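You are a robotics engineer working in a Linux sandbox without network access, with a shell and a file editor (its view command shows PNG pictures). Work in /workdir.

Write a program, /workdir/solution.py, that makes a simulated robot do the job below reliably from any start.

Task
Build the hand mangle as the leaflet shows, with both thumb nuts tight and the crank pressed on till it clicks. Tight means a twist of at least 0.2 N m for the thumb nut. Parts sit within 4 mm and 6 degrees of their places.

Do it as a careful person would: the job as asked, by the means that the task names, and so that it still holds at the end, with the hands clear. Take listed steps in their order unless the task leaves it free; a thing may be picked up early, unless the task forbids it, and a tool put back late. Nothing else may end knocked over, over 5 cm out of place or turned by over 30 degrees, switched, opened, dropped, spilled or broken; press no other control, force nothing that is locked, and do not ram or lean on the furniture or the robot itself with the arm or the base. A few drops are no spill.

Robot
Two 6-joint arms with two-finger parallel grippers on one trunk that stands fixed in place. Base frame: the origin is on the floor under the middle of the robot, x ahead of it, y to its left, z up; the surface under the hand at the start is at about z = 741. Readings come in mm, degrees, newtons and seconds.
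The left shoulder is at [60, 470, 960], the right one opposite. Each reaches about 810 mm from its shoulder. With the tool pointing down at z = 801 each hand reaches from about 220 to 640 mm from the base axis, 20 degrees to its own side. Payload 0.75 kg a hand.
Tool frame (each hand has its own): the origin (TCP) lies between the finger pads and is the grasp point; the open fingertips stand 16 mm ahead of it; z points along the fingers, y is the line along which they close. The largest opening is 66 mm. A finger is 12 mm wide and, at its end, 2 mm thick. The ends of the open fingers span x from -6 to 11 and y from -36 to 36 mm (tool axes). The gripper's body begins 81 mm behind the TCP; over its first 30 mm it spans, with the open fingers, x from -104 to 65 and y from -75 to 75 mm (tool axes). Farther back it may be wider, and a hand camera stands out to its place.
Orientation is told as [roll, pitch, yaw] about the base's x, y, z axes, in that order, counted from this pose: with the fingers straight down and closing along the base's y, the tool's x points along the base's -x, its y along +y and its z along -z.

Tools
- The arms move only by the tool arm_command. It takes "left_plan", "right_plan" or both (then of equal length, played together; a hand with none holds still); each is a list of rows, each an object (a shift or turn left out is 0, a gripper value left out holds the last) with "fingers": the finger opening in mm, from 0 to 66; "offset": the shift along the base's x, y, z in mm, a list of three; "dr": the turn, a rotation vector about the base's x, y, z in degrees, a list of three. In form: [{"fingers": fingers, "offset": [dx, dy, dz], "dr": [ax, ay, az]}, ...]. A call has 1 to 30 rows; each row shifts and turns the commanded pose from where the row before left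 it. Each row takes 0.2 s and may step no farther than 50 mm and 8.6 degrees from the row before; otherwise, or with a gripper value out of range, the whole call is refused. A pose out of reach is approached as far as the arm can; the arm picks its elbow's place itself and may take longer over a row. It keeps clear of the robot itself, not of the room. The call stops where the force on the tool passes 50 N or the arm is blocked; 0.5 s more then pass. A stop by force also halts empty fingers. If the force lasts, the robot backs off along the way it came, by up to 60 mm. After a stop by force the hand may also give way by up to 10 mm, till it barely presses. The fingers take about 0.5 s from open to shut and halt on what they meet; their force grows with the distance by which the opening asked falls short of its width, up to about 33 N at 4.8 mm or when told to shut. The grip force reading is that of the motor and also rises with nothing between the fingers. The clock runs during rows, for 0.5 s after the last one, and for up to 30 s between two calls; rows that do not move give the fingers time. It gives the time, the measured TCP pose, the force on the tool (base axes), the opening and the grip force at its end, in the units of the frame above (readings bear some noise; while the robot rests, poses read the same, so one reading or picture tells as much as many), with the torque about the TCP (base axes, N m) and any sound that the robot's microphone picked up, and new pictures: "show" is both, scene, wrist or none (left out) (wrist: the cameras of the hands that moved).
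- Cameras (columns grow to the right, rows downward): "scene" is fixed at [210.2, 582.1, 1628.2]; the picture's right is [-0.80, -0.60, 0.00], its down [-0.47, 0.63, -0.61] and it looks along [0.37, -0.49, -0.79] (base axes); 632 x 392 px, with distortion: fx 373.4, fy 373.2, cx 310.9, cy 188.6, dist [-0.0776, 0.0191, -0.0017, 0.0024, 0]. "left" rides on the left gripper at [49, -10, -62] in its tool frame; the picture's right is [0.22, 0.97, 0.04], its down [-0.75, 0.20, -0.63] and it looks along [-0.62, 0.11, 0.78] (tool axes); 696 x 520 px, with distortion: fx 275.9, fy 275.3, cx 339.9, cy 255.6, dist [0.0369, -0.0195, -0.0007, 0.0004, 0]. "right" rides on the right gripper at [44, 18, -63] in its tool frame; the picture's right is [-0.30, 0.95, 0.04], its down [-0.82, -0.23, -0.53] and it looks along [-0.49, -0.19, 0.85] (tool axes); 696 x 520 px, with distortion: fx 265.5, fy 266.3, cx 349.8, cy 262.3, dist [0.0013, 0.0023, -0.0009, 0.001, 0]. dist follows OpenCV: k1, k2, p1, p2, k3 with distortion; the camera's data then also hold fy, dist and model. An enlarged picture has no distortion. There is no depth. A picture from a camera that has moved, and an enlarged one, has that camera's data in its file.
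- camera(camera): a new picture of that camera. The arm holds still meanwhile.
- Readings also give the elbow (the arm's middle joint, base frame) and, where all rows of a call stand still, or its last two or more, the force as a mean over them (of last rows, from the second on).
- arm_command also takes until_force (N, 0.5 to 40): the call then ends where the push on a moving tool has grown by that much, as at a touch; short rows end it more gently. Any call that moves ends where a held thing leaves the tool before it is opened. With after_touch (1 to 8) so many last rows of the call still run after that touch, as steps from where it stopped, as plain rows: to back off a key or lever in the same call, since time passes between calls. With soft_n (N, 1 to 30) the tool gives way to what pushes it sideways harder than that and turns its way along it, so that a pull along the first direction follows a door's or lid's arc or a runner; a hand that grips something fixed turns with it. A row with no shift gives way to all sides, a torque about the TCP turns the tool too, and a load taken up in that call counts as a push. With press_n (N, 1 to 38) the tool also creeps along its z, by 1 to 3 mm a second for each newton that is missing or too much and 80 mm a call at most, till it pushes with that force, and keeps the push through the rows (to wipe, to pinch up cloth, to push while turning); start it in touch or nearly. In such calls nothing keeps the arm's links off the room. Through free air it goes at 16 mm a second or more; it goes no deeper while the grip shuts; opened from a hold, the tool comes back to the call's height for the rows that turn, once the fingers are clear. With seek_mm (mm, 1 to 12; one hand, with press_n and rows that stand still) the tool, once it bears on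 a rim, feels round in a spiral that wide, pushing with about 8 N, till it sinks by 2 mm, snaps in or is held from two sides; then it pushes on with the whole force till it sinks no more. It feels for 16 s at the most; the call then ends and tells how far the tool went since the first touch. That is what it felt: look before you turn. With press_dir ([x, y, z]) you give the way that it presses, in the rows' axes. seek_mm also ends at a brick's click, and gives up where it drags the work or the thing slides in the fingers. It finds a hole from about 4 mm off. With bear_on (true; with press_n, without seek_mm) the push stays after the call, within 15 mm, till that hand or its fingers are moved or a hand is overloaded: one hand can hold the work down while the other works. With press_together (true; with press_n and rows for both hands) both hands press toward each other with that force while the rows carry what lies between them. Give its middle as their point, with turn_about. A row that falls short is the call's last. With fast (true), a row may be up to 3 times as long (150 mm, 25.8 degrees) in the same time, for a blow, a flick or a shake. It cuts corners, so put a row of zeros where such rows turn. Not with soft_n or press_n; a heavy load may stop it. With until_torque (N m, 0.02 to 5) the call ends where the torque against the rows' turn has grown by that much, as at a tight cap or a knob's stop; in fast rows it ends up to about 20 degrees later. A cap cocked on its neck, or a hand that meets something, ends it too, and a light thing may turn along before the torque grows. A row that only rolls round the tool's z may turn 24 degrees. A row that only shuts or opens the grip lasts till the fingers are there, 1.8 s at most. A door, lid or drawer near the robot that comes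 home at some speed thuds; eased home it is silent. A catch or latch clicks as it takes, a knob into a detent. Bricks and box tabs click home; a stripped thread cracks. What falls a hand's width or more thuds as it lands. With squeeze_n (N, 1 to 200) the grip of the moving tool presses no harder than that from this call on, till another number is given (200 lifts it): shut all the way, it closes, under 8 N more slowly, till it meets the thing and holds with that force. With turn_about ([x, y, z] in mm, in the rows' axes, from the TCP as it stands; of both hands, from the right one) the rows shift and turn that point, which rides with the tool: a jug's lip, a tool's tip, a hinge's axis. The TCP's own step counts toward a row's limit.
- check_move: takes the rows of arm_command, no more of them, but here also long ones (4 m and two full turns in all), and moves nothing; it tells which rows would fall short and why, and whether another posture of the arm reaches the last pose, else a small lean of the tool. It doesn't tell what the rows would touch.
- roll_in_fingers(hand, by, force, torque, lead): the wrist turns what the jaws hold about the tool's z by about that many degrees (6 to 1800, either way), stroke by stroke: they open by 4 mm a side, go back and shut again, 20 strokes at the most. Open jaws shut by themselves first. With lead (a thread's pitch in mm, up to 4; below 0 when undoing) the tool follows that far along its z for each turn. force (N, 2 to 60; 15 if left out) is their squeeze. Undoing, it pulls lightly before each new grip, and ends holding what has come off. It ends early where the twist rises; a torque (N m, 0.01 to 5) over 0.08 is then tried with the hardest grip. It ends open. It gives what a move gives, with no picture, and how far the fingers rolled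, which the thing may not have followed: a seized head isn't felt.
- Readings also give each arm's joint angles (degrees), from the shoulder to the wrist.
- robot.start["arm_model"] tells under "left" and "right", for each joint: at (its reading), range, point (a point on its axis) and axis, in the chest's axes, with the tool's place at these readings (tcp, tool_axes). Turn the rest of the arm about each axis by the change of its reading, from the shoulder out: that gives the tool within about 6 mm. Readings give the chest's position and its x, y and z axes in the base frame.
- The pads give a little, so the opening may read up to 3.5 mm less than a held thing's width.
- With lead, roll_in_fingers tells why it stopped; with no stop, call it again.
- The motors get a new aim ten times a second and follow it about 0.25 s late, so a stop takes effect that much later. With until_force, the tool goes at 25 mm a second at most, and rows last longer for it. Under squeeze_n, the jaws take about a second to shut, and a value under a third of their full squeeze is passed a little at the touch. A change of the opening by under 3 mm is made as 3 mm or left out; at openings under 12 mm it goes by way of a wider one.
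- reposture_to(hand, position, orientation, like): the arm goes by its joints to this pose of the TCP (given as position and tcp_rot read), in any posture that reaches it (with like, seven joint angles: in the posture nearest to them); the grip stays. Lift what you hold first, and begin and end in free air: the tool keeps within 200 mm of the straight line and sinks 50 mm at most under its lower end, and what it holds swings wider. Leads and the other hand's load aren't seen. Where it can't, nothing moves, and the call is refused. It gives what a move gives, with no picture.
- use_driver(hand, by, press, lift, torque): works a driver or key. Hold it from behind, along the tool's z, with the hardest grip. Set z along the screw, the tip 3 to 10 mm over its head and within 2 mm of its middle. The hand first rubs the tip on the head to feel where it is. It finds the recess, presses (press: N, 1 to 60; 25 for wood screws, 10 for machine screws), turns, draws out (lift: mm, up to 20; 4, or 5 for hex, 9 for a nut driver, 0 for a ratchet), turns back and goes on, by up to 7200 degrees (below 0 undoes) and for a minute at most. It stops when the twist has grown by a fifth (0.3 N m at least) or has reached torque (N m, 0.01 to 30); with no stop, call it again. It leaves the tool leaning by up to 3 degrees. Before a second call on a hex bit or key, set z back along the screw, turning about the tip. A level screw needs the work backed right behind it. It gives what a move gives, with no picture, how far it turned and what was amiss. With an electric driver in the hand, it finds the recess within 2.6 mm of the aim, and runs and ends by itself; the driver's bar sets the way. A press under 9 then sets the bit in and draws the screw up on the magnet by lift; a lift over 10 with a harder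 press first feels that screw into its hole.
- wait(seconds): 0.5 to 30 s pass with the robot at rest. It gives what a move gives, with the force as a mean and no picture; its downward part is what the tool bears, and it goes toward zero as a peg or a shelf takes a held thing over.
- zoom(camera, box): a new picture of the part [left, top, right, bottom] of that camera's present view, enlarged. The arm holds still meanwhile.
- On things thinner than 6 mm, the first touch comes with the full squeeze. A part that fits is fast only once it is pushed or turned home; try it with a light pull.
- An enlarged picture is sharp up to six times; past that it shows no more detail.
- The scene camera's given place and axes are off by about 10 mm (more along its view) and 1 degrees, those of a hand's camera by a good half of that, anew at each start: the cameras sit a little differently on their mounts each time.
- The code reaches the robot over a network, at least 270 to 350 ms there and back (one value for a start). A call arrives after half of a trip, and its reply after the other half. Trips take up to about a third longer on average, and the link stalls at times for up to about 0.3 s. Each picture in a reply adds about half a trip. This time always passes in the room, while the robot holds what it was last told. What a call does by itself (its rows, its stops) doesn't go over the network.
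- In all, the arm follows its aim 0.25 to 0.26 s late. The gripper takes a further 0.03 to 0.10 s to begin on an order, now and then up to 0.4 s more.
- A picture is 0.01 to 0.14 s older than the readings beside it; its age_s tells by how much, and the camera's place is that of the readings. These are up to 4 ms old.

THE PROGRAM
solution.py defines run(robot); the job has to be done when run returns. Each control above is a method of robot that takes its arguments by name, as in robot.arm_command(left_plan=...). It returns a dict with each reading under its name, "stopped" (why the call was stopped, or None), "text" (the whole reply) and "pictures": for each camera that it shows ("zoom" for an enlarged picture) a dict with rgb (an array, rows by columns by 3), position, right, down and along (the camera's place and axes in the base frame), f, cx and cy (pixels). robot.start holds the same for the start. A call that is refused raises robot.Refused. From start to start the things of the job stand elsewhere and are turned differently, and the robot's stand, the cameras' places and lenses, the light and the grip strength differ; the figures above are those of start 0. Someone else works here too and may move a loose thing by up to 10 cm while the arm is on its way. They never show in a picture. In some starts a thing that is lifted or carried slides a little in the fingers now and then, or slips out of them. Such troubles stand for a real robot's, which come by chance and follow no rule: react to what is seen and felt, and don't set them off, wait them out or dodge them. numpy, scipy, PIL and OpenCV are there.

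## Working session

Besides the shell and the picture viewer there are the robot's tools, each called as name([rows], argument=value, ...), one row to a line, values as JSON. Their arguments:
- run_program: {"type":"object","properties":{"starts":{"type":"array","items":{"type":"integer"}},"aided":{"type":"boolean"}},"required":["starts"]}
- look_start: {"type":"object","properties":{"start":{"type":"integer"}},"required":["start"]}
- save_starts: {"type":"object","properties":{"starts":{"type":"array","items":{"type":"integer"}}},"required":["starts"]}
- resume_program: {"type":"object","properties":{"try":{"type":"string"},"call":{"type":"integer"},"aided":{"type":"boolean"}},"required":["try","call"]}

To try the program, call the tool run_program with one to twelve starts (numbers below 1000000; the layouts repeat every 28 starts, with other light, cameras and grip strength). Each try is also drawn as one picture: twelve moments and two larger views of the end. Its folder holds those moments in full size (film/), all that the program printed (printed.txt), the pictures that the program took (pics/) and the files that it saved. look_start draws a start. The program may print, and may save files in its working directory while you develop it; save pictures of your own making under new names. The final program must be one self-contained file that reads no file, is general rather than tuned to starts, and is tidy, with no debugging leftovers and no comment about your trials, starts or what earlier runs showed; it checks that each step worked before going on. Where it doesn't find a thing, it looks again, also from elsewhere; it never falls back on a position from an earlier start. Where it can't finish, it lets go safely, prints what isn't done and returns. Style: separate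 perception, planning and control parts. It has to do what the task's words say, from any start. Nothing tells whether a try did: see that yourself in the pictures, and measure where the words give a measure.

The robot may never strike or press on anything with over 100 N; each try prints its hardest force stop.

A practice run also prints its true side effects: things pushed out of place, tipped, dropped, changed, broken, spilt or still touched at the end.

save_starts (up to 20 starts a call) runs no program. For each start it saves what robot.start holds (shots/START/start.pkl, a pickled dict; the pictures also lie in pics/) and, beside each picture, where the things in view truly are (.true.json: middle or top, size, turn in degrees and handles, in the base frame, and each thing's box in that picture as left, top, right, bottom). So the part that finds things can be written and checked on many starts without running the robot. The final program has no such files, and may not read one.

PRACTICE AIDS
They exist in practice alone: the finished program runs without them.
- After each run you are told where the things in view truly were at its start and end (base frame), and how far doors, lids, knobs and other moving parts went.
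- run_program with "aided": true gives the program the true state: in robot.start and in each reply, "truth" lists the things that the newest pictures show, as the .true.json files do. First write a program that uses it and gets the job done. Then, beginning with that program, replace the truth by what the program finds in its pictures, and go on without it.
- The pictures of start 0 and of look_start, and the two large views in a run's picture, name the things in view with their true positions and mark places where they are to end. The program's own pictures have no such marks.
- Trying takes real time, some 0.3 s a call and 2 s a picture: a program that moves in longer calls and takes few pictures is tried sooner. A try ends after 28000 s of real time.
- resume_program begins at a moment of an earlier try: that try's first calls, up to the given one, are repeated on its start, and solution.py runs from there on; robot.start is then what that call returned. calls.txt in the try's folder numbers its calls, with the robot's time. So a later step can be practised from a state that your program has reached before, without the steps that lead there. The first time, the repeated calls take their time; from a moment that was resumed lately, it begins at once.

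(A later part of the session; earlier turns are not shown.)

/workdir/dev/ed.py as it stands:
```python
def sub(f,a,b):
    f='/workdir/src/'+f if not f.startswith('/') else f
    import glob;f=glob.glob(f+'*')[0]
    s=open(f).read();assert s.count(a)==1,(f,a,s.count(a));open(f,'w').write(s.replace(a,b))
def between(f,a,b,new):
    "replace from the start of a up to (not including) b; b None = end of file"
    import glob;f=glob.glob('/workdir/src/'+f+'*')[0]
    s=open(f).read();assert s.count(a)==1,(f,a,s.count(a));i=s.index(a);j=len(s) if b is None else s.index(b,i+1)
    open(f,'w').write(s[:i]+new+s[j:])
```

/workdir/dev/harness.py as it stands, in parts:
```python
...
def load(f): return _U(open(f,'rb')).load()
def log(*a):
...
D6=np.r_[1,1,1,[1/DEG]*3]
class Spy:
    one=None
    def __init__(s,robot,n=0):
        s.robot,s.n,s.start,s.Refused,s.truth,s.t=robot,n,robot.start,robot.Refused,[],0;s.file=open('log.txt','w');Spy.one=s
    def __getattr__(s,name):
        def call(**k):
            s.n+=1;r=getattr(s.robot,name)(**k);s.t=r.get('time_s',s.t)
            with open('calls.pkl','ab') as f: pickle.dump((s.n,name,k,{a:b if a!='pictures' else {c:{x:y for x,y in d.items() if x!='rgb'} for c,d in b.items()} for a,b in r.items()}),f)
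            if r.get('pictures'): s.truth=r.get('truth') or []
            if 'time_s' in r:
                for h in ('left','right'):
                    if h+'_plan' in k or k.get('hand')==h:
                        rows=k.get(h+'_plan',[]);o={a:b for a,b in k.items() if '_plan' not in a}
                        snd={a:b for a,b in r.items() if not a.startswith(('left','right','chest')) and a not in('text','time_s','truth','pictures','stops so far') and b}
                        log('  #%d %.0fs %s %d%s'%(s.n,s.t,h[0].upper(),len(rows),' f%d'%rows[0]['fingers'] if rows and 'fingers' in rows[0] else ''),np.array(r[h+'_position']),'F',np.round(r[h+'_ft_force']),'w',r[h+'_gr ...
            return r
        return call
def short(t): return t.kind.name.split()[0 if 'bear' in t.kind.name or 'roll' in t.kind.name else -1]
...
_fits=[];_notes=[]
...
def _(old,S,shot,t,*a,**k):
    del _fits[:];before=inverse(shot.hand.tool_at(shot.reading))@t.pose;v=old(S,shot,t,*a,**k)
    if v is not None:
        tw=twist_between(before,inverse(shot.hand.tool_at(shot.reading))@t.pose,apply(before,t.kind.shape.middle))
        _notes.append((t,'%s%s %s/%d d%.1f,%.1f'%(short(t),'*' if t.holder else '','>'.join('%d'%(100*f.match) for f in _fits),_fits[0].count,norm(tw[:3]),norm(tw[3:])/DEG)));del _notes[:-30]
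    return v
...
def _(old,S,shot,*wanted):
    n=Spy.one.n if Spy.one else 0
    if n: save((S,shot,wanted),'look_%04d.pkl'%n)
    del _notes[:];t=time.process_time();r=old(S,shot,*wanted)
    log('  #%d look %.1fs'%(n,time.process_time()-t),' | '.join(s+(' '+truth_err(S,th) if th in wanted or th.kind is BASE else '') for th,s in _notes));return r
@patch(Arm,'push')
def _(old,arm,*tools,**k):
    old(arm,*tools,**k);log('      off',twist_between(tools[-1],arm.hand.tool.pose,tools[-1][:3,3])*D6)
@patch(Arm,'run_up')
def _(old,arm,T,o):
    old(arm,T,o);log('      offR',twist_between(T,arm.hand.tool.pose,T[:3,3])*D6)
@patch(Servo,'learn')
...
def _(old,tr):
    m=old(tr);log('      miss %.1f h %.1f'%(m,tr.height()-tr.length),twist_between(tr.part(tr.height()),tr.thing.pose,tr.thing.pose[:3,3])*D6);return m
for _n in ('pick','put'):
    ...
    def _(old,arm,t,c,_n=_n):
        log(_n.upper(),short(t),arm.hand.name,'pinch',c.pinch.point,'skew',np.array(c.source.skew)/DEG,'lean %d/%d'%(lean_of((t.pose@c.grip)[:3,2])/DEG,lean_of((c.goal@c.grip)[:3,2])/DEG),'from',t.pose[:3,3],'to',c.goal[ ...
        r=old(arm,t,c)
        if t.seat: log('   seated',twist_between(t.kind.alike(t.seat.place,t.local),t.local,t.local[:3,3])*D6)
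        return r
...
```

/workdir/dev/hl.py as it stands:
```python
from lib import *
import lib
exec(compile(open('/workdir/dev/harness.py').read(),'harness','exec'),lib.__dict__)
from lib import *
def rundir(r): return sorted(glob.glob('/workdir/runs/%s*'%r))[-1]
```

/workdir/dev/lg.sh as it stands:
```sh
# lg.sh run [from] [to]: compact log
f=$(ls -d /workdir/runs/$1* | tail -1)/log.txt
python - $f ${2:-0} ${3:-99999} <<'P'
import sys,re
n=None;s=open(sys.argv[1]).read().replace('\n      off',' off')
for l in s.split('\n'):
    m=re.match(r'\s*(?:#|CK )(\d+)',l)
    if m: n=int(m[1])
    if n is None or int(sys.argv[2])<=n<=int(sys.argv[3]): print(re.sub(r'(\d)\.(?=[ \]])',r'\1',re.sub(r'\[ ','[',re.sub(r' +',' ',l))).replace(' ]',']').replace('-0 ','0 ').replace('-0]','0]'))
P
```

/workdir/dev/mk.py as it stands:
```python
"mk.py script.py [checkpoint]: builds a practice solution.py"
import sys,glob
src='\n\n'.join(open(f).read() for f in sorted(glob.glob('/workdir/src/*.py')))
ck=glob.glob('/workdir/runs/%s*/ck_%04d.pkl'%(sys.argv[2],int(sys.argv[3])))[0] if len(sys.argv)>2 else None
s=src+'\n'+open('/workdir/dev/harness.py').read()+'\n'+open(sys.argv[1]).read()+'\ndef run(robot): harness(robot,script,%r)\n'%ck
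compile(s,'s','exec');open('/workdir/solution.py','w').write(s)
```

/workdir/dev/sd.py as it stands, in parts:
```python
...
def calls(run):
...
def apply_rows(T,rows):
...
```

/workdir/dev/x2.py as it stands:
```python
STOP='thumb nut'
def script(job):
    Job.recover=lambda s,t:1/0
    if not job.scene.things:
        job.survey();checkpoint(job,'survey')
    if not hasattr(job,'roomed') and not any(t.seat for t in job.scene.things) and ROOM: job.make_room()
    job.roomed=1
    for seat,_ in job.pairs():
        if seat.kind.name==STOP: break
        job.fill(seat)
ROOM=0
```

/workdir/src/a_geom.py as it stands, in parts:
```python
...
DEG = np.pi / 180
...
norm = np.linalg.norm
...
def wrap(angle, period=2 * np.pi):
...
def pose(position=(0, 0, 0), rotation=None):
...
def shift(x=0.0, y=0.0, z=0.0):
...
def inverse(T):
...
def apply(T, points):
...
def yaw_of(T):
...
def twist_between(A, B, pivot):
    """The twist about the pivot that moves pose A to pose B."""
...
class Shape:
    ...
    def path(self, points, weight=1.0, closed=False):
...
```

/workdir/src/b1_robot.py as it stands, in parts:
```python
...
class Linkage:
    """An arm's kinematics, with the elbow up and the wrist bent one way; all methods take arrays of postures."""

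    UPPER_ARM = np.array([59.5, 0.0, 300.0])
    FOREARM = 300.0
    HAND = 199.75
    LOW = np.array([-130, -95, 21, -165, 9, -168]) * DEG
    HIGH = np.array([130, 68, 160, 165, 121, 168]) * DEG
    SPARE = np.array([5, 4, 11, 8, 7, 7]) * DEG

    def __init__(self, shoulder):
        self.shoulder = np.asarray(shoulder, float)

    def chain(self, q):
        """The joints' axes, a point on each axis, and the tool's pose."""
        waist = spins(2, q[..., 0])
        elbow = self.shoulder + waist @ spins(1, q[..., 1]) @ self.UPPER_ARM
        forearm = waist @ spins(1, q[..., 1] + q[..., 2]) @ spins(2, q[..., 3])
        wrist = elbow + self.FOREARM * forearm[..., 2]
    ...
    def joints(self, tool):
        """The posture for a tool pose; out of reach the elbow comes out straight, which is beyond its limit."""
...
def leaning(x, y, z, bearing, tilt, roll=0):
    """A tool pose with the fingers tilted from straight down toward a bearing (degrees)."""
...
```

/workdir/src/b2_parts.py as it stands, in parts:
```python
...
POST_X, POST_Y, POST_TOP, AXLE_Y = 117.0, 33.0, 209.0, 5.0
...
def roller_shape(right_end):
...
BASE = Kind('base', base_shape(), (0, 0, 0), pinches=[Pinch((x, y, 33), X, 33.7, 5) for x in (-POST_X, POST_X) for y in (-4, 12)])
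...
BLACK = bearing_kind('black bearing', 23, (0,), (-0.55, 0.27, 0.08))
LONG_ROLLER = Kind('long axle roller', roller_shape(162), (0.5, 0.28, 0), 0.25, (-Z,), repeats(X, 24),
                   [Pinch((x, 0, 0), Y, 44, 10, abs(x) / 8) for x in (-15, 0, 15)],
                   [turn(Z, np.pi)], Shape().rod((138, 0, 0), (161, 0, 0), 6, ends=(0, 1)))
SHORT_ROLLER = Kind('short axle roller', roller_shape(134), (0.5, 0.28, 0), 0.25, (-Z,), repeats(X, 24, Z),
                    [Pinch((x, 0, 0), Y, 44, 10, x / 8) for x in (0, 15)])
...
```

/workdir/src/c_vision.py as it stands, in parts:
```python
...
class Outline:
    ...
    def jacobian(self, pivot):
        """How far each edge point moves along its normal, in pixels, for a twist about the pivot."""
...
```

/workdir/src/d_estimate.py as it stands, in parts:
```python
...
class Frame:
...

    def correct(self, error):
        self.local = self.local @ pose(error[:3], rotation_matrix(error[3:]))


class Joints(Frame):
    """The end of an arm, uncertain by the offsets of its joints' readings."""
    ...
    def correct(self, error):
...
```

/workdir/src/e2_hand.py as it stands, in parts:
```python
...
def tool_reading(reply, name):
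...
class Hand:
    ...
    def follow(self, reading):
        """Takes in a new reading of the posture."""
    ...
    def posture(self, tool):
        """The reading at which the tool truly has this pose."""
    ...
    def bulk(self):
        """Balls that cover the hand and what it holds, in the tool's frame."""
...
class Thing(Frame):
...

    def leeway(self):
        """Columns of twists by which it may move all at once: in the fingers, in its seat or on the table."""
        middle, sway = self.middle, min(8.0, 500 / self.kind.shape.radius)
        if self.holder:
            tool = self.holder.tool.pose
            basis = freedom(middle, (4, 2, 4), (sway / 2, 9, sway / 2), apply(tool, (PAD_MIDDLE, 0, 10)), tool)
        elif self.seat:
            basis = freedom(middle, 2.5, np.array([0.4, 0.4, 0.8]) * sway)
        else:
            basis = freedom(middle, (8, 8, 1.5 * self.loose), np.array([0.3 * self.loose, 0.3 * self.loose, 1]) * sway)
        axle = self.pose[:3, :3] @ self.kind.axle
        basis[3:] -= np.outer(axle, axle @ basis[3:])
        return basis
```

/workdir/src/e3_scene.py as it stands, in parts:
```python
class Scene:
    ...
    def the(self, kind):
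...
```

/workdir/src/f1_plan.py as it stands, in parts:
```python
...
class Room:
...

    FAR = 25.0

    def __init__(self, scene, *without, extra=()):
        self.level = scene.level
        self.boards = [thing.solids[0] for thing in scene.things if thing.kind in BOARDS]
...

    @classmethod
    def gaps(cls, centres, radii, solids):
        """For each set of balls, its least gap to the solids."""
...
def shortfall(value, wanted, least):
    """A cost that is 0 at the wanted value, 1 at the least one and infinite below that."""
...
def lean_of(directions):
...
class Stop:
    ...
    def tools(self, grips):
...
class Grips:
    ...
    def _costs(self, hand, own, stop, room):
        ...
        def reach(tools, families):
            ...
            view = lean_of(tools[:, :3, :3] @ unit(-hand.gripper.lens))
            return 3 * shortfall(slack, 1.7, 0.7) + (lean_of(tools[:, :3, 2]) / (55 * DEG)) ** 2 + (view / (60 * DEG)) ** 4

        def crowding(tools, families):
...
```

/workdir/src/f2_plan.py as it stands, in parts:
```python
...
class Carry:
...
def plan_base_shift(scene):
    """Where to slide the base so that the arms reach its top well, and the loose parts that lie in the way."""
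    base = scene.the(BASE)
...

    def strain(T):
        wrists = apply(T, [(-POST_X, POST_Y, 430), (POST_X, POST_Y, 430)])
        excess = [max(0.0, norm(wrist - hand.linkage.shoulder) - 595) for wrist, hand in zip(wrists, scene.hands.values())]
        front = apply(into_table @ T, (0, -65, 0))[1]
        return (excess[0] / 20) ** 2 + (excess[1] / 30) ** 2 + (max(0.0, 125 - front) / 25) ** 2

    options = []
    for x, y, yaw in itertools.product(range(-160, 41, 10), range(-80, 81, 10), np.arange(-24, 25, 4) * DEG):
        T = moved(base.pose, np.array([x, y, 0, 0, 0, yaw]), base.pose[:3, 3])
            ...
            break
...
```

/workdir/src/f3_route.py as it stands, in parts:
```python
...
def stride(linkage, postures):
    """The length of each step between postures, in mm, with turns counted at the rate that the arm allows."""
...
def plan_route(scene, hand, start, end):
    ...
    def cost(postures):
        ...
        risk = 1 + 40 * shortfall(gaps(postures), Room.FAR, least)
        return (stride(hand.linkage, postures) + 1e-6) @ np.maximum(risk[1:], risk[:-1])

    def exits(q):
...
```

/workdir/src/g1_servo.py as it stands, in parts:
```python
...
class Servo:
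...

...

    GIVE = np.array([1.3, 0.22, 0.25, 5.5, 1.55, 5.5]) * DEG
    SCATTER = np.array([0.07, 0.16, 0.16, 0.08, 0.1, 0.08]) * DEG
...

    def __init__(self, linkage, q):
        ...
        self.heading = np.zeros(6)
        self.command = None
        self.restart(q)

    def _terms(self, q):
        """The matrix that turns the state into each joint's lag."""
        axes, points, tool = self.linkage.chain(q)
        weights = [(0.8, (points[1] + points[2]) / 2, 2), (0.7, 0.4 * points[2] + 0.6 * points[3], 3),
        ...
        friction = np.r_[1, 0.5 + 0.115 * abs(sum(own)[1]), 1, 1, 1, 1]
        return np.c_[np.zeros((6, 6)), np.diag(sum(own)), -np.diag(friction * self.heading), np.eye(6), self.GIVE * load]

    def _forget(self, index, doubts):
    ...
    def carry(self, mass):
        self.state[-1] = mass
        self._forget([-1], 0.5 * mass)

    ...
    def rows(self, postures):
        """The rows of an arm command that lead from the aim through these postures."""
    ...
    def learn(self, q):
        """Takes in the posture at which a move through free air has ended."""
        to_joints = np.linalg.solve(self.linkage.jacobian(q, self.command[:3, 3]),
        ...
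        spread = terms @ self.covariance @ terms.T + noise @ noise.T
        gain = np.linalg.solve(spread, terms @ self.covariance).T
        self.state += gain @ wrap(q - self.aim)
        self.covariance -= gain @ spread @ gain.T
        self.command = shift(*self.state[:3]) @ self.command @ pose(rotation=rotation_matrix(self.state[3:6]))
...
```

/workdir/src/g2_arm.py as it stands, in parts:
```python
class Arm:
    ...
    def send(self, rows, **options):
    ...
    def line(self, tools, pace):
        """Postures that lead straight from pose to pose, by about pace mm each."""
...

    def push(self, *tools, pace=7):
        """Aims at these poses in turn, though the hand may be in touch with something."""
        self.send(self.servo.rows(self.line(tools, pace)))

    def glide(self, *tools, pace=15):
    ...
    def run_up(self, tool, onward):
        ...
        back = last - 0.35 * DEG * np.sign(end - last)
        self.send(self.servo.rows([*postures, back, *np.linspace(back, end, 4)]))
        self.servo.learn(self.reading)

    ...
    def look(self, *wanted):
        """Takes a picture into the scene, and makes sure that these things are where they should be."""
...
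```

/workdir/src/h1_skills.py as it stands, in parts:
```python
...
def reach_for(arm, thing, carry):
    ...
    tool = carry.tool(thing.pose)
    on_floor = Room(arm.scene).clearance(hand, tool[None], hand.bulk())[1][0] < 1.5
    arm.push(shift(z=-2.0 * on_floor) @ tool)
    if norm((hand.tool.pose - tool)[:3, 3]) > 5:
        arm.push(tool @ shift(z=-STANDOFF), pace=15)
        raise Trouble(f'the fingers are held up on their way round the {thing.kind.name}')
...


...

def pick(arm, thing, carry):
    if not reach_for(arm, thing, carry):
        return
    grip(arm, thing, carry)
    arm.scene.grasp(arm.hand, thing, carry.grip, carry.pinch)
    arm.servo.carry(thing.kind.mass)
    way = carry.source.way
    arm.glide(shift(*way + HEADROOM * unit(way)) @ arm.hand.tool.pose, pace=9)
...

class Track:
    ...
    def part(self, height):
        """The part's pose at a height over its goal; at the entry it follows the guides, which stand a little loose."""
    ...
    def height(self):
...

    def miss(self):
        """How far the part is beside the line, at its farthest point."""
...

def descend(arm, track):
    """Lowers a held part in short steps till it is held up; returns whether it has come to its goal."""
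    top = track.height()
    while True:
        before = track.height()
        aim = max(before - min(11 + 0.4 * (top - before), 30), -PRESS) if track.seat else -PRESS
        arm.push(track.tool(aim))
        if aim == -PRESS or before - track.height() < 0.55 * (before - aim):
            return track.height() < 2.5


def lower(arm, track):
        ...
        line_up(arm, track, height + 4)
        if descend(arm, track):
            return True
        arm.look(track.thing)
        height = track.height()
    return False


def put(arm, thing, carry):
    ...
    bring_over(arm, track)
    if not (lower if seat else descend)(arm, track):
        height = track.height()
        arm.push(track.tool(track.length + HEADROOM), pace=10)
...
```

```bash
cd /workdir/dev; cat > /tmp/a.py <<'E'
import sys;sys.path.insert(0,'/workdir/dev')
from hl import *
from sd import *
np.set_printoptions(precision=2,suppress=True,linewidth=200)
job=load(rundir('022')+'/ck_0235.pkl')
arm=[a for a in job.arms.values() if a.hand.name=='left'][0]
sv=arm.servo;L=sv.linkage
C=sv.command.copy();D=[]
for n,name,k,r in calls('022')+calls('023'):
    if 383>n>235 and name=='arm_command' and 'left_plan' in k:
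        C=apply_rows(C,k['left_plan'])[-1]
        T=tool_reading(r,'left');q=L.joints(T);ax,pt,_=L.chain(q)
        J=L.jacobian(q,pt[3]);tau=np.r_[(J[:3].T@r['left_ft_force'])[:3]/1000,(J[3:].T@r['left_torque'])[3:]]
        J=L.jacobian(q,T[:3,3]);tt=(J[:3].T@r['left_ft_force'])/1000
        t=sv._terms(q);own=np.diag(t[:,6:12]);ld=t[:,-1]/sv.GIVE
        D.append((n,(q-L.joints(C))/DEG,tau,own,ld,tt))
n,lag,tau,own,ld,tt=map(np.array,zip(*D))
for j in range(6):
    A=np.c_[tau[:,j],own[:,j],np.ones(len(n))];x=np.linalg.lstsq(A,lag[:,j],rcond=None)[0]
    print(j,x,'res',np.std(lag[:,j]-A@x).round(2),np.std(lag[:,j]).round(2),'tau sd',tau[:,j].std().round(2),'mean tau un/loaded',tau[n<305,j].mean().round(2),tau[(n>351),j].mean().round(2),ld[n>351,j].mean().round(2),lag[n<305,j].mean().round(2),lag[n>351,j].mean().round(2))
for n,name,k,r in calls('026'):
    if name=='arm_command':
        q=L.joints(tool_reading(r,'left'));t=sv._terms(q);print('%.1f:%.2f+%.2fm'%(q[1]/DEG,t[1,7],t[1,-1]/sv.GIVE[1]),end=' ')
E
python /tmp/a.py
```

```text
0 [0.1  0.   0.27] res 0.14 0.14 tau sd 0.28 mean tau un/loaded 0.05 0.1 0.0 0.18 0.34
1 [0.44 0.14 0.05] res 0.32 2.18 tau sd 4.67 mean tau un/loaded -0.32 9.62 6.21 0.74 5.41
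2 [ 0.3  -0.3   1.35] res 0.39 0.57 tau sd 1.48 mean tau un/loaded -0.29 2.37 3.61 0.46 1.01
3 [ 1.74  0.57 -0.22] res 0.21 0.25 tau sd 0.07 mean tau un/loaded -0.02 -0.04 0.15 -0.16 -0.42
4 [ 1.11  2.24 -0.38] res 0.31 0.4 tau sd 0.19 mean tau un/loaded 0.09 -0.01 0.73 -0.18 -0.0
5 [  0.91 -18.33   0.3 ] res 0.27 0.31 tau sd 0.05 mean tau un/loaded -0.01 -0.03 -0.0 0.2 0.49
42.6:7.66+5.78m 42.0:7.64+5.80m 40.9:7.60+5.81m 39.7:7.56+5.82m 45.8:7.84+5.89m 45.8:7.85+5.91m 44.9:7.83+5.92m 43.4:7.78+5.94m 49.1:8.02+6.00m 49.2:8.04+6.01m 49.2:8.04+6.01m 49.2:8.04+6.01m 52.9:8.20+6.10m 52.9:8.21+6.12m 53.0:8.21+6.11m 52.8:8.21+6.12m 56.6:8.36+6.19m 57.1:8.38+6.21m 57.1:8.38+6.20m 57.1:8.37+6.18m 
```

```bash
cd /workdir/dev; cat > /tmp/e.py <<'E'
import sys;sys.path.insert(0,'/workdir/dev')
from ed import *
sub('b1','''    SPARE = np.array([5, 4, 11, 8, 7, 7]) * DEG
''','''    SPARE = np.array([5, 4, 11, 8, 7, 7]) * DEG
    STRENGTH = 11.0
''')
sub('b1','''    @classmethod
    def slack(''','''    def weights(self, q):
        """The torque on each joint, in N m, from the arm's own weight and from a kilogram at the tool."""
        axes, points, tool = self.chain(q)
        shoulder, elbow, wrist = (points[..., number, :] for number in (1, 2, 3))
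        masses = [(0.8, (shoulder + elbow) / 2, 2), (0.7, 0.4 * elbow + 0.6 * wrist, 3),
                  (0.7, tool[..., :3, :] @ (-10, 0, -115, 1), 6), (1.0, tool[..., :3, 3], 6)]
        *own, load = [-9.81e-3 * mass * np.cross(axes, centre[..., None, :] - points)[..., 2] * (np.arange(6) < bearers)
                      for mass, centre, bearers in masses]
        return sum(own), load

    def burden(self, q, mass):
        """Above 1 the shoulder can hold and lower a load, but not lift it."""
        own, load = self.weights(q)
        return (own + mass * load)[..., 1] / self.STRENGTH

    @classmethod
    def slack(''')
between('g1','        axes, points, tool = self.linkage.chain(q)','        return np.c_[np.zeros((6, 6))','''        own, load = self.linkage.weights(q)
        friction = np.r_[1, 0.5 + 0.115 * abs(own[1] + self.state[-1] * load[1]), 1, 1, 1, 1]
''')
sub('g1','np.diag(sum(own))','np.diag(own)')
sub('g1','[1.3, 0.22, 0.25, 5.5, 1.55, 5.5]','[1.3, 0.44, 0.35, 3.0, 1.2, 3.0]')
sub('g1','''        gain = np.linalg.solve(spread, terms @ self.covariance).T
        self.state += gain @ wrap(q - self.aim)
''','''        surprise = wrap(q - self.aim)
        spread *= max(1, surprise @ np.linalg.solve(spread, surprise) / 20) ** 2
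        gain = np.linalg.solve(spread, terms @ self.covariance).T
        self.state += gain @ surprise
''')
sub('g1','''"""Takes in the posture at which a move through free air has ended."""''','''"""Takes in the posture at which a move through free air has ended; an unlikely one counts for less."""''')
sub('g1','self._forget([-1], 0.5 * mass)','self._forget([-1], 0.3 * mass)')
sub('b2','roller_shape(162), (0.5, 0.28, 0), 0.25','roller_shape(162), (0.5, 0.28, 0), 0.53')
sub('b2','roller_shape(134), (0.5, 0.28, 0), 0.25','roller_shape(134), (0.5, 0.28, 0), 0.5')
sub('f1','''            return 3 * shortfall(slack, 1.7, 0.7) + (lean_of(tools[:, :3, 2]) / (55 * DEG)) ** 2 + (view / (60 * DEG)) ** 4
''','''            reserve = 1 - hand.linkage.burden(hand.posture(tools), self.kind.mass)
            return (3 * shortfall(slack, 1.7, 0.7) + 6 * shortfall(reserve, 0.12, -0.12)
                    + (lean_of(tools[:, :3, 2]) / (55 * DEG)) ** 2 + (view / (60 * DEG)) ** 4)
''')
sub('e2','''    def leeway(self):''','''    def correct(self, error):
        axle = self.kind.axle
        super().correct(np.r_[error[:3], error[3:] - error[3:] @ axle * axle])

    def leeway(self):''')
between('f2','    def strain(T):','    options = []','''    def strain(T):
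        left, right = (apply(inverse(T), hand.linkage.shoulder) for hand in scene.hands.values())
        excess = [(norm(left - (-POST_X, POST_Y, 430)) - 595) / 20, (norm(right - (POST_X, POST_Y, 430)) - 595) / 25,
                  (norm(left[:2] - (0, AXLE_Y)) - 560) / 18, (120 - apply(into_table @ T, (0, -65, 0))[1]) / 25]
        return (np.maximum(excess, 0) ** 2).sum()

''')
sub('f2','so that the arms reach its top well,','so that the arms reach its top well and can bear the rollers there,')
sub('f2','range(-160, 41, 10), range(-80, 81, 10)','range(-200, 41, 10), range(-80, 161, 10)')
E
python /tmp/e.py; cat fake.py; cat > /tmp/a.py <<'E'
import sys;sys.path.insert(0,'/workdir/dev')
from hl import *
for k in (0,1,2,3,5,6,8,13,15,18):
    S=load('scene_%d.pkl'%k);S=S[0] if isinstance(S,tuple) else S;t=time.time()
    g,b=plan_base_shift(S);B=S.the(BASE).pose
    print(k,B[:2,3].round(),round(yaw_of(B)/DEG),'->',g[:2,3].round(),round(yaw_of(g)/DEG),'reach %d %d %d'%(norm(apply(g,(0,5,0))[:2]-(60,470)),norm(apply(g,(-117,33,0))[:2]-(60,470)),norm(apply(g,(117,33,0))[:2]-(60,-470))),'R>Lpost %d'%norm(apply(g,(-117,33,0))[:2]-(60,-470)),[short(x) for x in b],'%.1f'%(time.time()-t))
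E
python /tmp/a.py
```

```text
"offline smoke test with an ideal robot and blank pictures"
from hl import *
import st
class Fake:
    Refused=ValueError
    def __init__(s,start):
        s.start=start;s.T={h:tool_reading(start,h) for h in('left','right')};s.w={h:66 for h in s.T};s.t=0;s.M={h:inverse(s.T[h])@camera_reading(start['pictures'][h]) for h in s.T}
    def cur(s,h):
        a=[a for a in s.job.arms.values() if a.hand.name==h][0];return a.hand.linkage.tool(a.servo.aim)
    def arm_command(s,**k):
        r=dict(stopped=None,text='');s.t+=1+.2*max(len(v) for a,v in k.items() if 'plan' in a);r['time_s']=s.t
        for h in s.T:
            for row in k.get(h+'_plan',[]):
                if 'fingers' in row: s.w[h]=row['fingers'] or s.width
            T=s.cur(h);r.update({h+'_position':T[:3,3],h+'_tcp_rot':Rotation.from_matrix(T[:3,:3]@DOWNWARD).as_euler('xyz',degrees=True),h+'_gripper_width':s.w[h],h+'_ft_force':[0,0,0],h+'_torque':[0,0,0]})
        return r
    def camera(s,camera):
        C=s.cur(camera)@s.M[camera];return dict(pictures={camera:dict(s.start['pictures'][camera],position=C[:3,3],right=C[:3,0],down=C[:3,1],along=C[:3,2])})
def fake_job(k):
    os.makedirs('/tmp/fake',exist_ok=True);S=st.undump(f'/workdir/dev/scene_{k}.pkl');os.chdir('/tmp/fake')
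    for t in S.things: t.holder=None
    F=Fake(survey_data(k)['start']);job=Job(Spy(F));job.scene=S;job.arms={h:Arm(Spy.one,S,h) for h in S.hands.values()};F.job=job
    for a in job.arms.values(): a.reading=a.hand.posture(a.home);a.hand.follow(a.reading);a.servo.restart(a.reading);a.hand.pinch=None
    return job
Scene.observe=lambda *a:[]
@patch(None,'grip')
def _(old,arm,t,c): Spy.one.robot.width=c.pinch.width;old(arm,t,c)
if __name__=='__main__':
    for k in sys.argv[1:]:
        job=fake_job(int(k));t=time.process_time();job.make_room()
        for seat,th in job.pairs():
            try: job.fill(seat)
            except Trouble as e:
                print('  ',e,th.pose[:3,3].round(),'held' if th.holder else '')
                if th.holder: th.holder.held=None;th.holder=None
                th.parent=job.scene.the(BASE);th.local=seat.place;th.seat=seat
        print(k,'calls',Spy.one.n,'time %d cpu %d'%(Spy.one.t,time.process_time()-t),'picks',open('log.txt').read().count('PICK'),flush=True)Traceback (most recent call last):
  File "/tmp/a.py", line 4, in <module>
    S=load('scene_%d.pkl'%k);S=S[0] if isinstance(S,tuple) else S;t=time.time()
  File "harness", line 17, in load
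    sh,T=it[:2];col=it[2] if len(it)>2 else (0,255,255)
                ^^^^^^^^^^^^^^^^^^^^^^^
  File "harness", line 14, in persistent_load
    im=pic.rgb.copy()
    
TypeError: a bytes-like object is required, not 'str'
```

```bash
cd /workdir/dev; sed -i "s/S=load('scene_%d.pkl'%k);S=S\[0\] if isinstance(S,tuple) else S/import st;S=st.undump('scene_%d.pkl'%k)/" /tmp/a.py; python /tmp/a.py
```

```text
0 [522. -14.] -92 -> [432.  16.] -92 reach 590 530 544 R>Lpost 727 ['shelf', 'red'] 0.3
1 [596.  32.] -111 -> [466.  32.] -99 reach 600 562 566 R>Lpost 763 ['shelf', 'beech', 'black'] 0.2
2 [542. -44.] -99 -> [422.  -4.] -95 reach 599 540 518 R>Lpost 706 ['shelf', 'red', 'black'] 0.2
3 [541. -63.] -91 -> [411. -13.] -91 reach 599 532 510 R>Lpost 691 ['pan', 'red', 'black'] 0.3
5 [521.  31.] -91 -> [441.  51.] -95 reach 570 523 568 R>Lpost 763 ['shelf', 'black'] 0.3
6 [519.   9.] -100 -> [439.  29.] -96 reach 585 536 550 R>Lpost 744 ['nut'] 0.2
8 [ 486. -148.] -108 -> [356. -88.] -96 reach 634 561 410 R>Lpost 600 ['shelf', 'nut', 'nut'] 0.2
13 [563.  50.] -96 -> [463.  60.] -96 reach 578 538 588 R>Lpost 783 ['shelf', 'nut'] 0.3
15 [516. -34.] -68 -> [396. -44.] -76 reach 615 519 510 R>Lpost 644 ['beech', 'nut', 'nut'] 0.2
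18 [468.  60.] -86 -> [428.  50.] -94 reach 561 509 562 R>Lpost 754 ['red'] 0.3
```

```bash
cd /workdir/dev; cat > /tmp/e.py <<'E'
import sys;sys.path.insert(0,'/workdir/dev')
from ed import *
sub('f3','''        return (stride(hand.linkage, postures) + 1e-6) @ np.maximum(risk[1:], risk[:-1])
''','''        overload = np.maximum(hand.linkage.burden(postures[1:], mass) - 0.92, 0) if mass > 0.3 else 0
        hoisting = np.sum(overload * np.maximum(-np.diff(postures[:, 1]), 0))
        return (stride(hand.linkage, postures) + 1e-6) @ np.maximum(risk[1:], risk[:-1]) + 1e5 * hoisting
''')
sub('f3','''hand.bulk()

    def gaps''','''hand.bulk()
    mass = hand.held.kind.mass if hand.held else 0

    def gaps''')
E
python /tmp/e.py; python - <<'E'
s=open('harness.py').read()
s=s.replace("""log('  #%d %.0fs %s %d%s'%(s.n,s.t,h[0].upper(),len(rows),' f%d'%rows[0]['fingers'] if rows and 'fingers' in rows[0] else ''),np.array(r[h+'_position']),'F',np.round(r[h+'_ft_force']),'w',r[h+'_gripper_width'],o or ''""","""log('  #%d %s%d'%(s.n,h[0].upper(),len(rows)),'z%.0f'%r[h+'_position'][2],'F%.0f'%r[h+'_ft_force'][2],'w%.1f'%r[h+'_gripper_width'] if any('fingers' in x for x in rows) else '',o or ''""")
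s=s.replace("log('      off',twist_between(tools[-1],arm.hand.tool.pose,tools[-1][:3,3])*D6)","log('      off',tw4(twist_between(tools[-1],arm.hand.tool.pose,tools[-1][:3,3])))")
s=s.replace("log('      offR',twist_between(T,arm.hand.tool.pose,T[:3,3])*D6)","log('      offR',tw4(twist_between(T,arm.hand.tool.pose,T[:3,3])))")
s=s.replace("twist_between(tr.part(tr.height()),tr.thing.pose,tr.thing.pose[:3,3])*D6)","tw4(twist_between(tr.part(tr.height()),tr.thing.pose,tr.thing.pose[:3,3])))")
s=s.replace("class Spy:","def tw4(t): return '%.1f,%.1f,%.1f'%tuple(t[:3])+(' r%.1f'%(norm(t[3:])/DEG) if norm(t[3:])>.7*DEG else '')\nclass Spy:")
s=s.replace("log('  #%d look %.1fs'%(n,time.process_time()-t)","log('  #%d'%n").replace("if th in wanted or th.kind is BASE else ''","if th in wanted[:1] else ''")
s=s.replace("""'%s%s %s/%d d%.1f,%.1f'%(short(t),'*' if t.holder else '','>'.join('%d'%(100*f.match) for f in _fits),_fits[0].count,norm(tw[:3]),norm(tw[3:])/DEG)""","""'%s%s %s/%d'%(short(t),'*' if t.holder else '','>'.join(dict.fromkeys('%d'%(100*f.match) for f in _fits)),_fits[0].count)+(' d%.1f,%.1f'%(norm(tw[:3]),norm(tw[3:])/DEG) if norm(tw*D6)>.8 else '')""")
s=s.replace("'cpu %d'%time.process_time())\n        r=old","'t%d'%Spy.one.t)\n        r=old")
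open('harness.py','w').write(s)
E
python mk.py x2.py 022 297
```

```text
(no output)
```

resume_program(try="022_start2", call=297, aided=true)

```text
start 2: the program ran to its end; ended at 591 s after 19 calls; force stops 1, the hardest at 50 N; side effects: mangle driven is still touched; picture: runs/027_start2/film.png
truly, at the start (base frame, mm): mangle base middle [539.0, -49.0, 789.0], turned -99.0 degrees; drip pan middle [596.0, 171.0, 757.0], turned 175.0 degrees; feed shelf middle [367.0, 31.0, 748.0], turned 154.0 degrees; top bar middle [512.0, 233.0, 754.0], turned 176.0 degrees; long axle roller middle [529.0, 393.0, 769.0], turned 85.0 degrees; short axle roller middle [521.0, 318.0, 769.0], turned 85.0 degrees; square post middle [552.0, -264.0, 844.0], turned 88.0 degrees; beech bearing middle [681.0, -395.0, 757.0], turned -162.0 degrees; red bearing middle [463.0, -319.0, 769.0], turned 58.0 degrees; black bearing middle [469.0, -234.0, 758.0], turned 104.0 degrees; pressure spring middle [360.0, -325.0, 761.0], turned 144.0 degrees; thick washer middle [366.0, -383.0, 757.0], turned -93.0 degrees; square post middle [548.0, -315.0, 844.0], turned 79.0 degrees; beech bearing middle [418.0, -577.0, 757.0], turned 28.0 degrees; red bearing middle [328.0, -127.0, 763.0], turned 148.0 degrees; black bearing middle [398.0, -110.0, 752.0], turned -167.0 degrees
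truly, at the end (base frame, mm): mangle base middle [462.0, -22.0, 789.0], turned -87.0 degrees; drip pan middle [466.0, -22.0, 763.0], turned 93.0 degrees; feed shelf middle [498.0, 495.0, 748.0], turned 179.0 degrees; top bar middle [512.0, 233.0, 754.0], turned 176.0 degrees; long axle roller middle [467.0, -32.0, 821.0], turned -177.0 degrees; short axle roller middle [521.0, 318.0, 769.0], turned 85.0 degrees; square post middle [488.0, 96.0, 850.0], turned -177.0 degrees; beech bearing middle [474.0, 96.0, 802.0], turned -87.0 degrees; red bearing middle [463.0, -319.0, 769.0], turned 58.0 degrees; black bearing middle [469.0, -234.0, 758.0], turned 104.0 degrees; pressure spring middle [360.0, -325.0, 761.0], turned 144.0 degrees; thick washer middle [366.0, -383.0, 757.0], turned -93.0 degrees; square post middle [501.0, -137.0, 850.0], turned 3.0 degrees; beech bearing middle [487.0, -137.0, 802.0], turned -87.0 degrees; red bearing middle [328.0, -127.0, 763.0], turned 148.0 degrees; black bearing middle [368.0, 498.0, 752.0], turned 0.0 degrees
Lost('the left arm was stopped: stopped in row 5 (left hand): the force on the tool passed its limit at 50 N (the readings are from after the stop); the commanded pose is now the measured one') [('harness', 2552), ('script', 2565), ('fill', 2443), ('carry', 2396), ('put', 2287), ('lower', 2275), ('line_up', 2253), ('run_up', 2110), ('send', 2075)] raise Lost(f"the {self.hand.name} arm was stopped: {self.reply['stopped']}")
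calls 316 time 591.1 cpu 4 MB 147
```

```bash
cd /workdir/dev; bash lg.sh 027; cat > tq.py <<'E'
"tq.py run from to: joint angles, torques"
from sd import *
for n,name,k,r in calls(sys.argv[1]):
    if int(sys.argv[2])<=n<=int(sys.argv[3]) and name=='arm_command':
        h='left' if 'left_plan' in k else 'right';L=Linkage((60,470 if h=='left' else -470,960))
        q=L.joints(tool_reading(r,h));J=L.jacobian(q,L.chain(q)[1][3]);tau=np.r_[(J[:3].T@r[h+'_ft_force'])[:3]/1000,(J[3:].T@r[h+'_torque'])[3:]]
        print(n,(q/DEG).round(1),tau.round(2).tolist(),'b%.2f'%L.burden(q,.53),[round(x.get('offset',[0]*3)[2]) for x in k[h+'_plan']][-8:])
E
python tq.py 027 305 320
```

```text
CK 297 long
 #298 R24 z1102 F2 
PICK long left pinch (0, 0, 0) skew [0 0] lean 7/16 from [545.1 397.6 760] to [470.3 -17.2 816.4] seat t560
 #299 L1 z1103 F4 w58.2 
 #300 L9 z845 F0 
 #301 long 88/318 d2.7,0.3 e(3,6,-8) | short 90/190 d1.9,0.4
 #302 L3 z805 F2 off 2.3,1.6,1.3
 #303 long 88/341 d1.0,0.1 e(2,6,-7) | short 98/70 | shelf 84/349 d3.0,1.2
 #304 L5 z773 F2 off -0.4,0.7,-1.3
 #305 L1 z773 F3 w42.9 
 #306 L5 z812 F-11 off 3.5,-1.1,6.1
 #307 long* 87/356 d0.9,0.2 e(3,7,-6) | short 97/127 | shelf 86/354
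PUT long left pinch (0, 0, 0) skew [0 0] lean 7/16 from [548.5 396.5 802.5] to [470.2 -17.1 816.6] seat t572
 #308 L20 z881 F-5 
 #309 long* 82/358 e(3,6,-2)
 #310 L6 z852 F-5 
 #311 base 81/241 d2.0,0.1 | long* 79/358 e(4,5,-1) | post 82/72 | pan 85/198 | beech 61/30
 #312 L6 z825 F-1 offR 0.7,2.1,-10.7 r0.7
 #313 base 83/189 | long* 78>79/361 e(3,5,-2) | post 86/84 | pan 91/196 | beech 77/84 d0.8,0.8
 miss 3.9 h -6.3 1.0,2.4,0.3 r1.1
 #314 L6 z825 F-2 offR -0.2,2.0,-10.3 r0.9
 #315 base 82/195 | long* 83/362 e(3,5,-2) | post 87/80 | pan 90/200 | beech 77/88
 miss 3.8 h -6.5 0.8,1.7,0.3 r1.3
 #316 L6 z826 F-2 {'stopped': 'stopped in row 5 (left hand): the force on the tool passed its limit at 50 N (the readings are from after the stop); the commanded pose is now the measured one', 'stopped in row 5 (left hand)': 'the force on the tool passed its limit at 50 N (the readings are from after the stop); the commanded pose is now the measured one'} 
CK 316 end

305 [-6.4 46.8 73.7 -7.5 67.2 -2.3] [-0.44, -1.57, -0.44, -0.08, -0.09, 0.0] b0.91 [0]
306 [-6.3 43.3 72.2 -7.8 71.9 -2.3] [-0.24, 5.93, 2.74, 0.02, -0.21, 0.02] b0.90 [28, 13, 8, 8, 8]
308 [ -56.5   42.2   61.     3.6   62.5 -152.7] [0.43, 1.22, 2.28, -0.08, 0.18, -0.05] b0.97 [-6, -18, -28, -32, -35, -35, -38, -34]
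310 [ -49.7   56.5   39.4    1.1   69.  -144.9] [0.17, 1.28, 1.88, -0.02, 0.18, 0.01] b1.06 [26, 26, -14, -25, -25, -16]
312 [ -50.1   56.8   43.9    1.6   64.8 -145.7] [0.49, 1.23, -0.66, 0.09, 0.37, -0.05] b1.06 [14, 0, 0, -28, -3, -3]
314 [ -50.    56.6   44.4    1.2   64.4 -145.5] [0.72, 2.06, -0.46, 0.07, 0.36, -0.02] b1.05 [27, 16, 0, -33, -3, -3]
316 [ -49.9   55.7   46.1    0.7   63.1 -145.2] [0.11, 0.87, 1.06, -0.05, 0.03, 0.02] b1.05 [27, 13, 0, -29, -3, -3]
```

```bash
cd /workdir/dev; ls ../shots | tr '\n' ' '; python - <<'E'
import json,glob,numpy as np
for k in range(20):
    f=glob.glob(f'/workdir/shots/{k}/pics/*scene.true.json')
    if not f: continue
    d=json.load(open(f[0]));d=d if isinstance(d,list) else d.get('things',d)
    print(k,[(x['name'][:5],[round(v) for v in x['centre'][:2]],round(np.hypot(x['centre'][0]-60,x['centre'][1]-470))) for x in d if 'roller' in x['name'] or 'base' in x['name']])
E
```

```text
0 1 10 11 12 13 14 15 16 17 18 19 2 3 4 5 6 7 8 9 0 [('mangl', [527, -15], 673), ('long ', [535, 425], 477), ('short', [521, 352], 476)]
1 [('mangl', [594, 32], 691), ('long ', [577, 380], 525), ('short', [587, 456], 527)]
2 [('mangl', [539, -49], 706), ('long ', [529, 393], 475), ('short', [521, 318], 485)]
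3 [('mangl', [547, -62], 721), ('long ', [450, 328], 415), ('short', [453, 403], 399)]
4 [('mangl', [513, -31], 675), ('long ', [487, 332], 449), ('short', [488, 407], 433)]
5 [('mangl', [520, 30], 637), ('long ', [535, 467], 475), ('short', [530, 392], 476)]
6 [('mangl', [513, 15], 642), ('long ', [461, 451], 401), ('short', [462, 376], 413)]
7 [('mangl', [533, 42], 638), ('long ', [539, 433], 480), ('short', [546, 508], 487)]
8 [('mangl', [482, -149], 749), ('long ', [557, 296], 527), ('short', [543, 222], 543)]
9 [('mangl', [511, -66], 700), ('long ', [507, 388], 454), ('short', [512, 313], 478)]
10 [('mangl', [487, -2], 636), ('long ', [431, 423], 374), ('short', [435, 348], 394)]
11 [('mangl', [584, -58], 744), ('long ', [560, 388], 507), ('short', [553, 313], 517)]
12 [('mangl', [553, -11], 689), ('long ', [487, 427], 429), ('short', [488, 352], 444)]
13 [('mangl', [557, 55], 647), ('long ', [610, 399], 555), ('short', [628, 472], 568)]
14 [('mangl', [566, 18], 678), ('long ', [649, 453], 589), ('short', [627, 381], 574)]
15 [('mangl', [514, -31], 676), ('long ', [399, 387], 349), ('short', [418, 314], 391)]
16 [('mangl', [544, -99], 747), ('long ', [597, 336], 553), ('short', [567, 267], 546)]
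17 [('mangl', [506, -17], 660), ('long ', [360, 406], 307), ('short', [378, 333], 346)]
18 [('mangl', [466, 59], 578), ('long ', [407, 415], 351), ('short', [399, 490], 340)]
19 [('mangl', [527, 28], 643), ('long ', [408, 435], 350), ('short', [418, 361], 374)]
```

```bash
cd /workdir/dev; python - <<'E'
from hl import *
L=Linkage((0,0,960))
for r,z in((480,775),(550,775),(590,775),(590,810),(570,830),(600,830),(630,830),(570,880),(600,880),(630,880)):
    print(r,z,[ '%.2f/%d'%(L.burden(L.joints(leaning(r,0,z,0,t)),.53),L.joints(leaning(r,0,z,0,t))[2]/DEG) for t in(0,15,30,45,60)])
E
```

```text
480 775 ['0.86/86', '0.80/101', '0.76/113', '0.73/122', '0.72/127']
550 775 ['0.98/60', '0.93/80', '0.88/95', '0.85/105', '0.83/111']
590 775 ['1.05/37', '1.00/65', '0.95/83', '0.92/95', '0.90/101']
590 810 ['1.05/35', '0.99/65', '0.95/83', '0.91/95', '0.89/103']
570 830 ['1.01/48', '0.95/72', '0.91/88', '0.87/101', '0.85/109']
600 830 ['1.07/20', '1.01/59', '0.96/79', '0.92/92', '0.90/101']
630 830 ['1.08/11', '1.07/43', '1.01/68', '0.98/83', '0.95/93']
570 880 ['1.01/43', '0.95/68', '0.89/86', '0.85/99', '0.83/109']
600 880 ['1.06/11', '1.00/56', '0.95/77', '0.91/91', '0.88/101']
630 880 ['1.06/11', '1.06/38', '1.01/65', '0.96/82', '0.94/93']
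```

```bash
cd /workdir/dev; cat > /tmp/e.py <<'E'
import sys;sys.path.insert(0,'/workdir/dev')
from ed import *
sub('g1','''        self.command = None
''','''        self.command, self.mass = None, 0.0
''')
sub('g1','self.state[-1] = mass','self.state[-1] = self.mass = mass')
sub('g2','''    def push(self, *tools, pace=7):
        """Aims at these poses in turn, though the hand may be in touch with something."""
        self.send(self.servo.rows(self.line(tools, pace)))
''','''    def follow(self, postures):
        """Goes through these postures; with a load too heavy for the shoulder to lift, the hand tilts a little instead."""
        linkage, q, postures = self.hand.linkage, self.servo.aim, np.array(postures)
        if linkage.burden(q, self.servo.mass) > 0.95:
            axes, _, tool = linkage.chain(q)
            tilt = np.linalg.solve(linkage.jacobian(q, tool[:3, 3]), np.r_[0, 0, 0, axes[1]])
            lowest = np.maximum.accumulate(np.maximum(postures[:, 1], q[1]))
            postures += np.outer(lowest - postures[:, 1], tilt / tilt[1])
        self.send(self.servo.rows(postures))

    def push(self, *tools, pace=7):
        """Aims at these poses in turn, though the hand may be in touch with something."""
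        self.follow(self.line(tools, pace))
''')
sub('g2','self.send(self.servo.rows([*postures, back, *np.linspace(back, end, 4)]))','self.follow([*postures, back, *np.linspace(back, end, 4)])')
sub('h1','''    arm.servo.carry(thing.kind.mass)
''','''    overload = arm.hand.linkage.burden(arm.reading, thing.kind.mass) - 0.92
    if overload > 0.015:
        axle, tool = thing.pose[:3, :3] @ thing.kind.axle * (1, 1, 0), arm.hand.tool.pose
        inward = axle * np.sign(axle @ (arm.hand.linkage.shoulder - tool[:3, 3]))
        arm.push(shift(z=6) @ tool, shift(*6 * Z + 600 * overload * inward) @ tool)
    arm.servo.carry(thing.kind.mass)
''')
sub('h1','''def pick(arm, thing, carry):
''','''def pick(arm, thing, carry):
    """Takes a part up; a roller that lies too far out for the shoulder is first drawn nearer."""
''')
sub('h1','''    def miss(self):''','''    def arrived(self):
        gaps = apply(self.part(0) - self.thing.pose, self.thing.kind.shape.vertices) @ self.onward
        return self.height() < 2.5 and gaps.max() < 4

    def miss(self):''')
sub('h1','''till it is held up; returns whether it has come to its goal."""''','''till it is held up."""''')
sub('h1','''            return track.height() < 2.5
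''','''            return
''')
sub('h1','''        if descend(arm, track):
            return True
        arm.look(track.thing)
        height = track.height()
    return False
''','''        descend(arm, track)
        arm.look(track.thing)
        if track.arrived():
            break
        height = min(track.height() + 3, track.length)
''')
sub('h1','''    if not (lower if seat else descend)(arm, track):''','''    (lower if seat else descend)(arm, track)
    if not (track.arrived() if seat else track.height() < 3.5):''')
E
python /tmp/e.py; sed -i 's/^    for a in job.arms.values():$/    for a in job.arms.values():\n        a.servo.mass=a.hand.held.kind.mass if a.hand.held else 0/' harness.py; sed -i "s/a not in('text','time_s','truth','pictures','stops so far') and b}/a not in('text','time_s','truth','pictures','stops so far') and b and not a.startswith('stopped ')}/" harness.py;  python mk.py x2.py 022 297
```

```text
(no output)
```

resume_program(try="022_start2", call=297, aided=true)

```text
start 2: the program ran to its end; ended at 794 s after 146 calls; force stops 0; side effects: mangle mid0 is still touched; picture: runs/028_start2/film.png
truly, at the start (base frame, mm): mangle base middle [539.0, -49.0, 789.0], turned -99.0 degrees; drip pan middle [596.0, 171.0, 757.0], turned 175.0 degrees; feed shelf middle [367.0, 31.0, 748.0], turned 154.0 degrees; top bar middle [512.0, 233.0, 754.0], turned 176.0 degrees; long axle roller middle [529.0, 393.0, 769.0], turned 85.0 degrees; short axle roller middle [521.0, 318.0, 769.0], turned 85.0 degrees; square post middle [552.0, -264.0, 844.0], turned 88.0 degrees; beech bearing middle [681.0, -395.0, 757.0], turned -162.0 degrees; red bearing middle [463.0, -319.0, 769.0], turned 58.0 degrees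; black bearing middle [469.0, -234.0, 758.0], turned 104.0 degrees; pressure spring middle [360.0, -325.0, 761.0], turned 144.0 degrees; thick washer middle [366.0, -383.0, 757.0], turned -93.0 degrees; square post middle [548.0, -315.0, 844.0], turned 79.0 degrees; beech bearing middle [418.0, -577.0, 757.0], turned 28.0 degrees; red bearing middle [328.0, -127.0, 763.0], turned 148.0 degrees; black bearing middle [398.0, -110.0, 752.0], turned -167.0 degrees
truly, at the end (base frame, mm): mangle base middle [462.0, -22.0, 789.0], turned -87.0 degrees; drip pan middle [466.0, -22.0, 763.0], turned 93.0 degrees; feed shelf middle [498.0, 495.0, 748.0], turned 179.0 degrees; top bar middle [512.0, 233.0, 754.0], turned 176.0 degrees; long axle roller middle [468.0, -39.0, 821.0], turned -177.0 degrees; short axle roller middle [521.0, 318.0, 769.0], turned 85.0 degrees; square post middle [489.0, 96.0, 850.0], turned -177.0 degrees; beech bearing middle [475.0, 96.0, 802.0], turned -88.0 degrees; red bearing middle [488.0, -137.0, 990.0], turned -86.0 degrees; black bearing middle [469.0, -234.0, 758.0], turned 104.0 degrees; pressure spring middle [360.0, -325.0, 761.0], turned 144.0 degrees; thick washer middle [366.0, -383.0, 757.0], turned -93.0 degrees; square post middle [501.0, -137.0, 850.0], turned 3.0 degrees; beech bearing middle [487.0, -137.0, 802.0], turned -88.0 degrees; red bearing middle [475.0, 95.0, 841.0], turned -87.0 degrees; black bearing middle [368.0, 498.0, 752.0], turned 0.0 degrees
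Trouble('the red bearing is held up 8 mm short of its place') [('harness', 2574), ('script', 2587), ('fill', 2464), ('carry', 2417), ('put', 2311)] raise (Trouble if seat else Lost)(f'the {thing.kind.name} is held up {height:.0f} mm short of its place')
calls 443 time 793.5 cpu 22 MB 155
```

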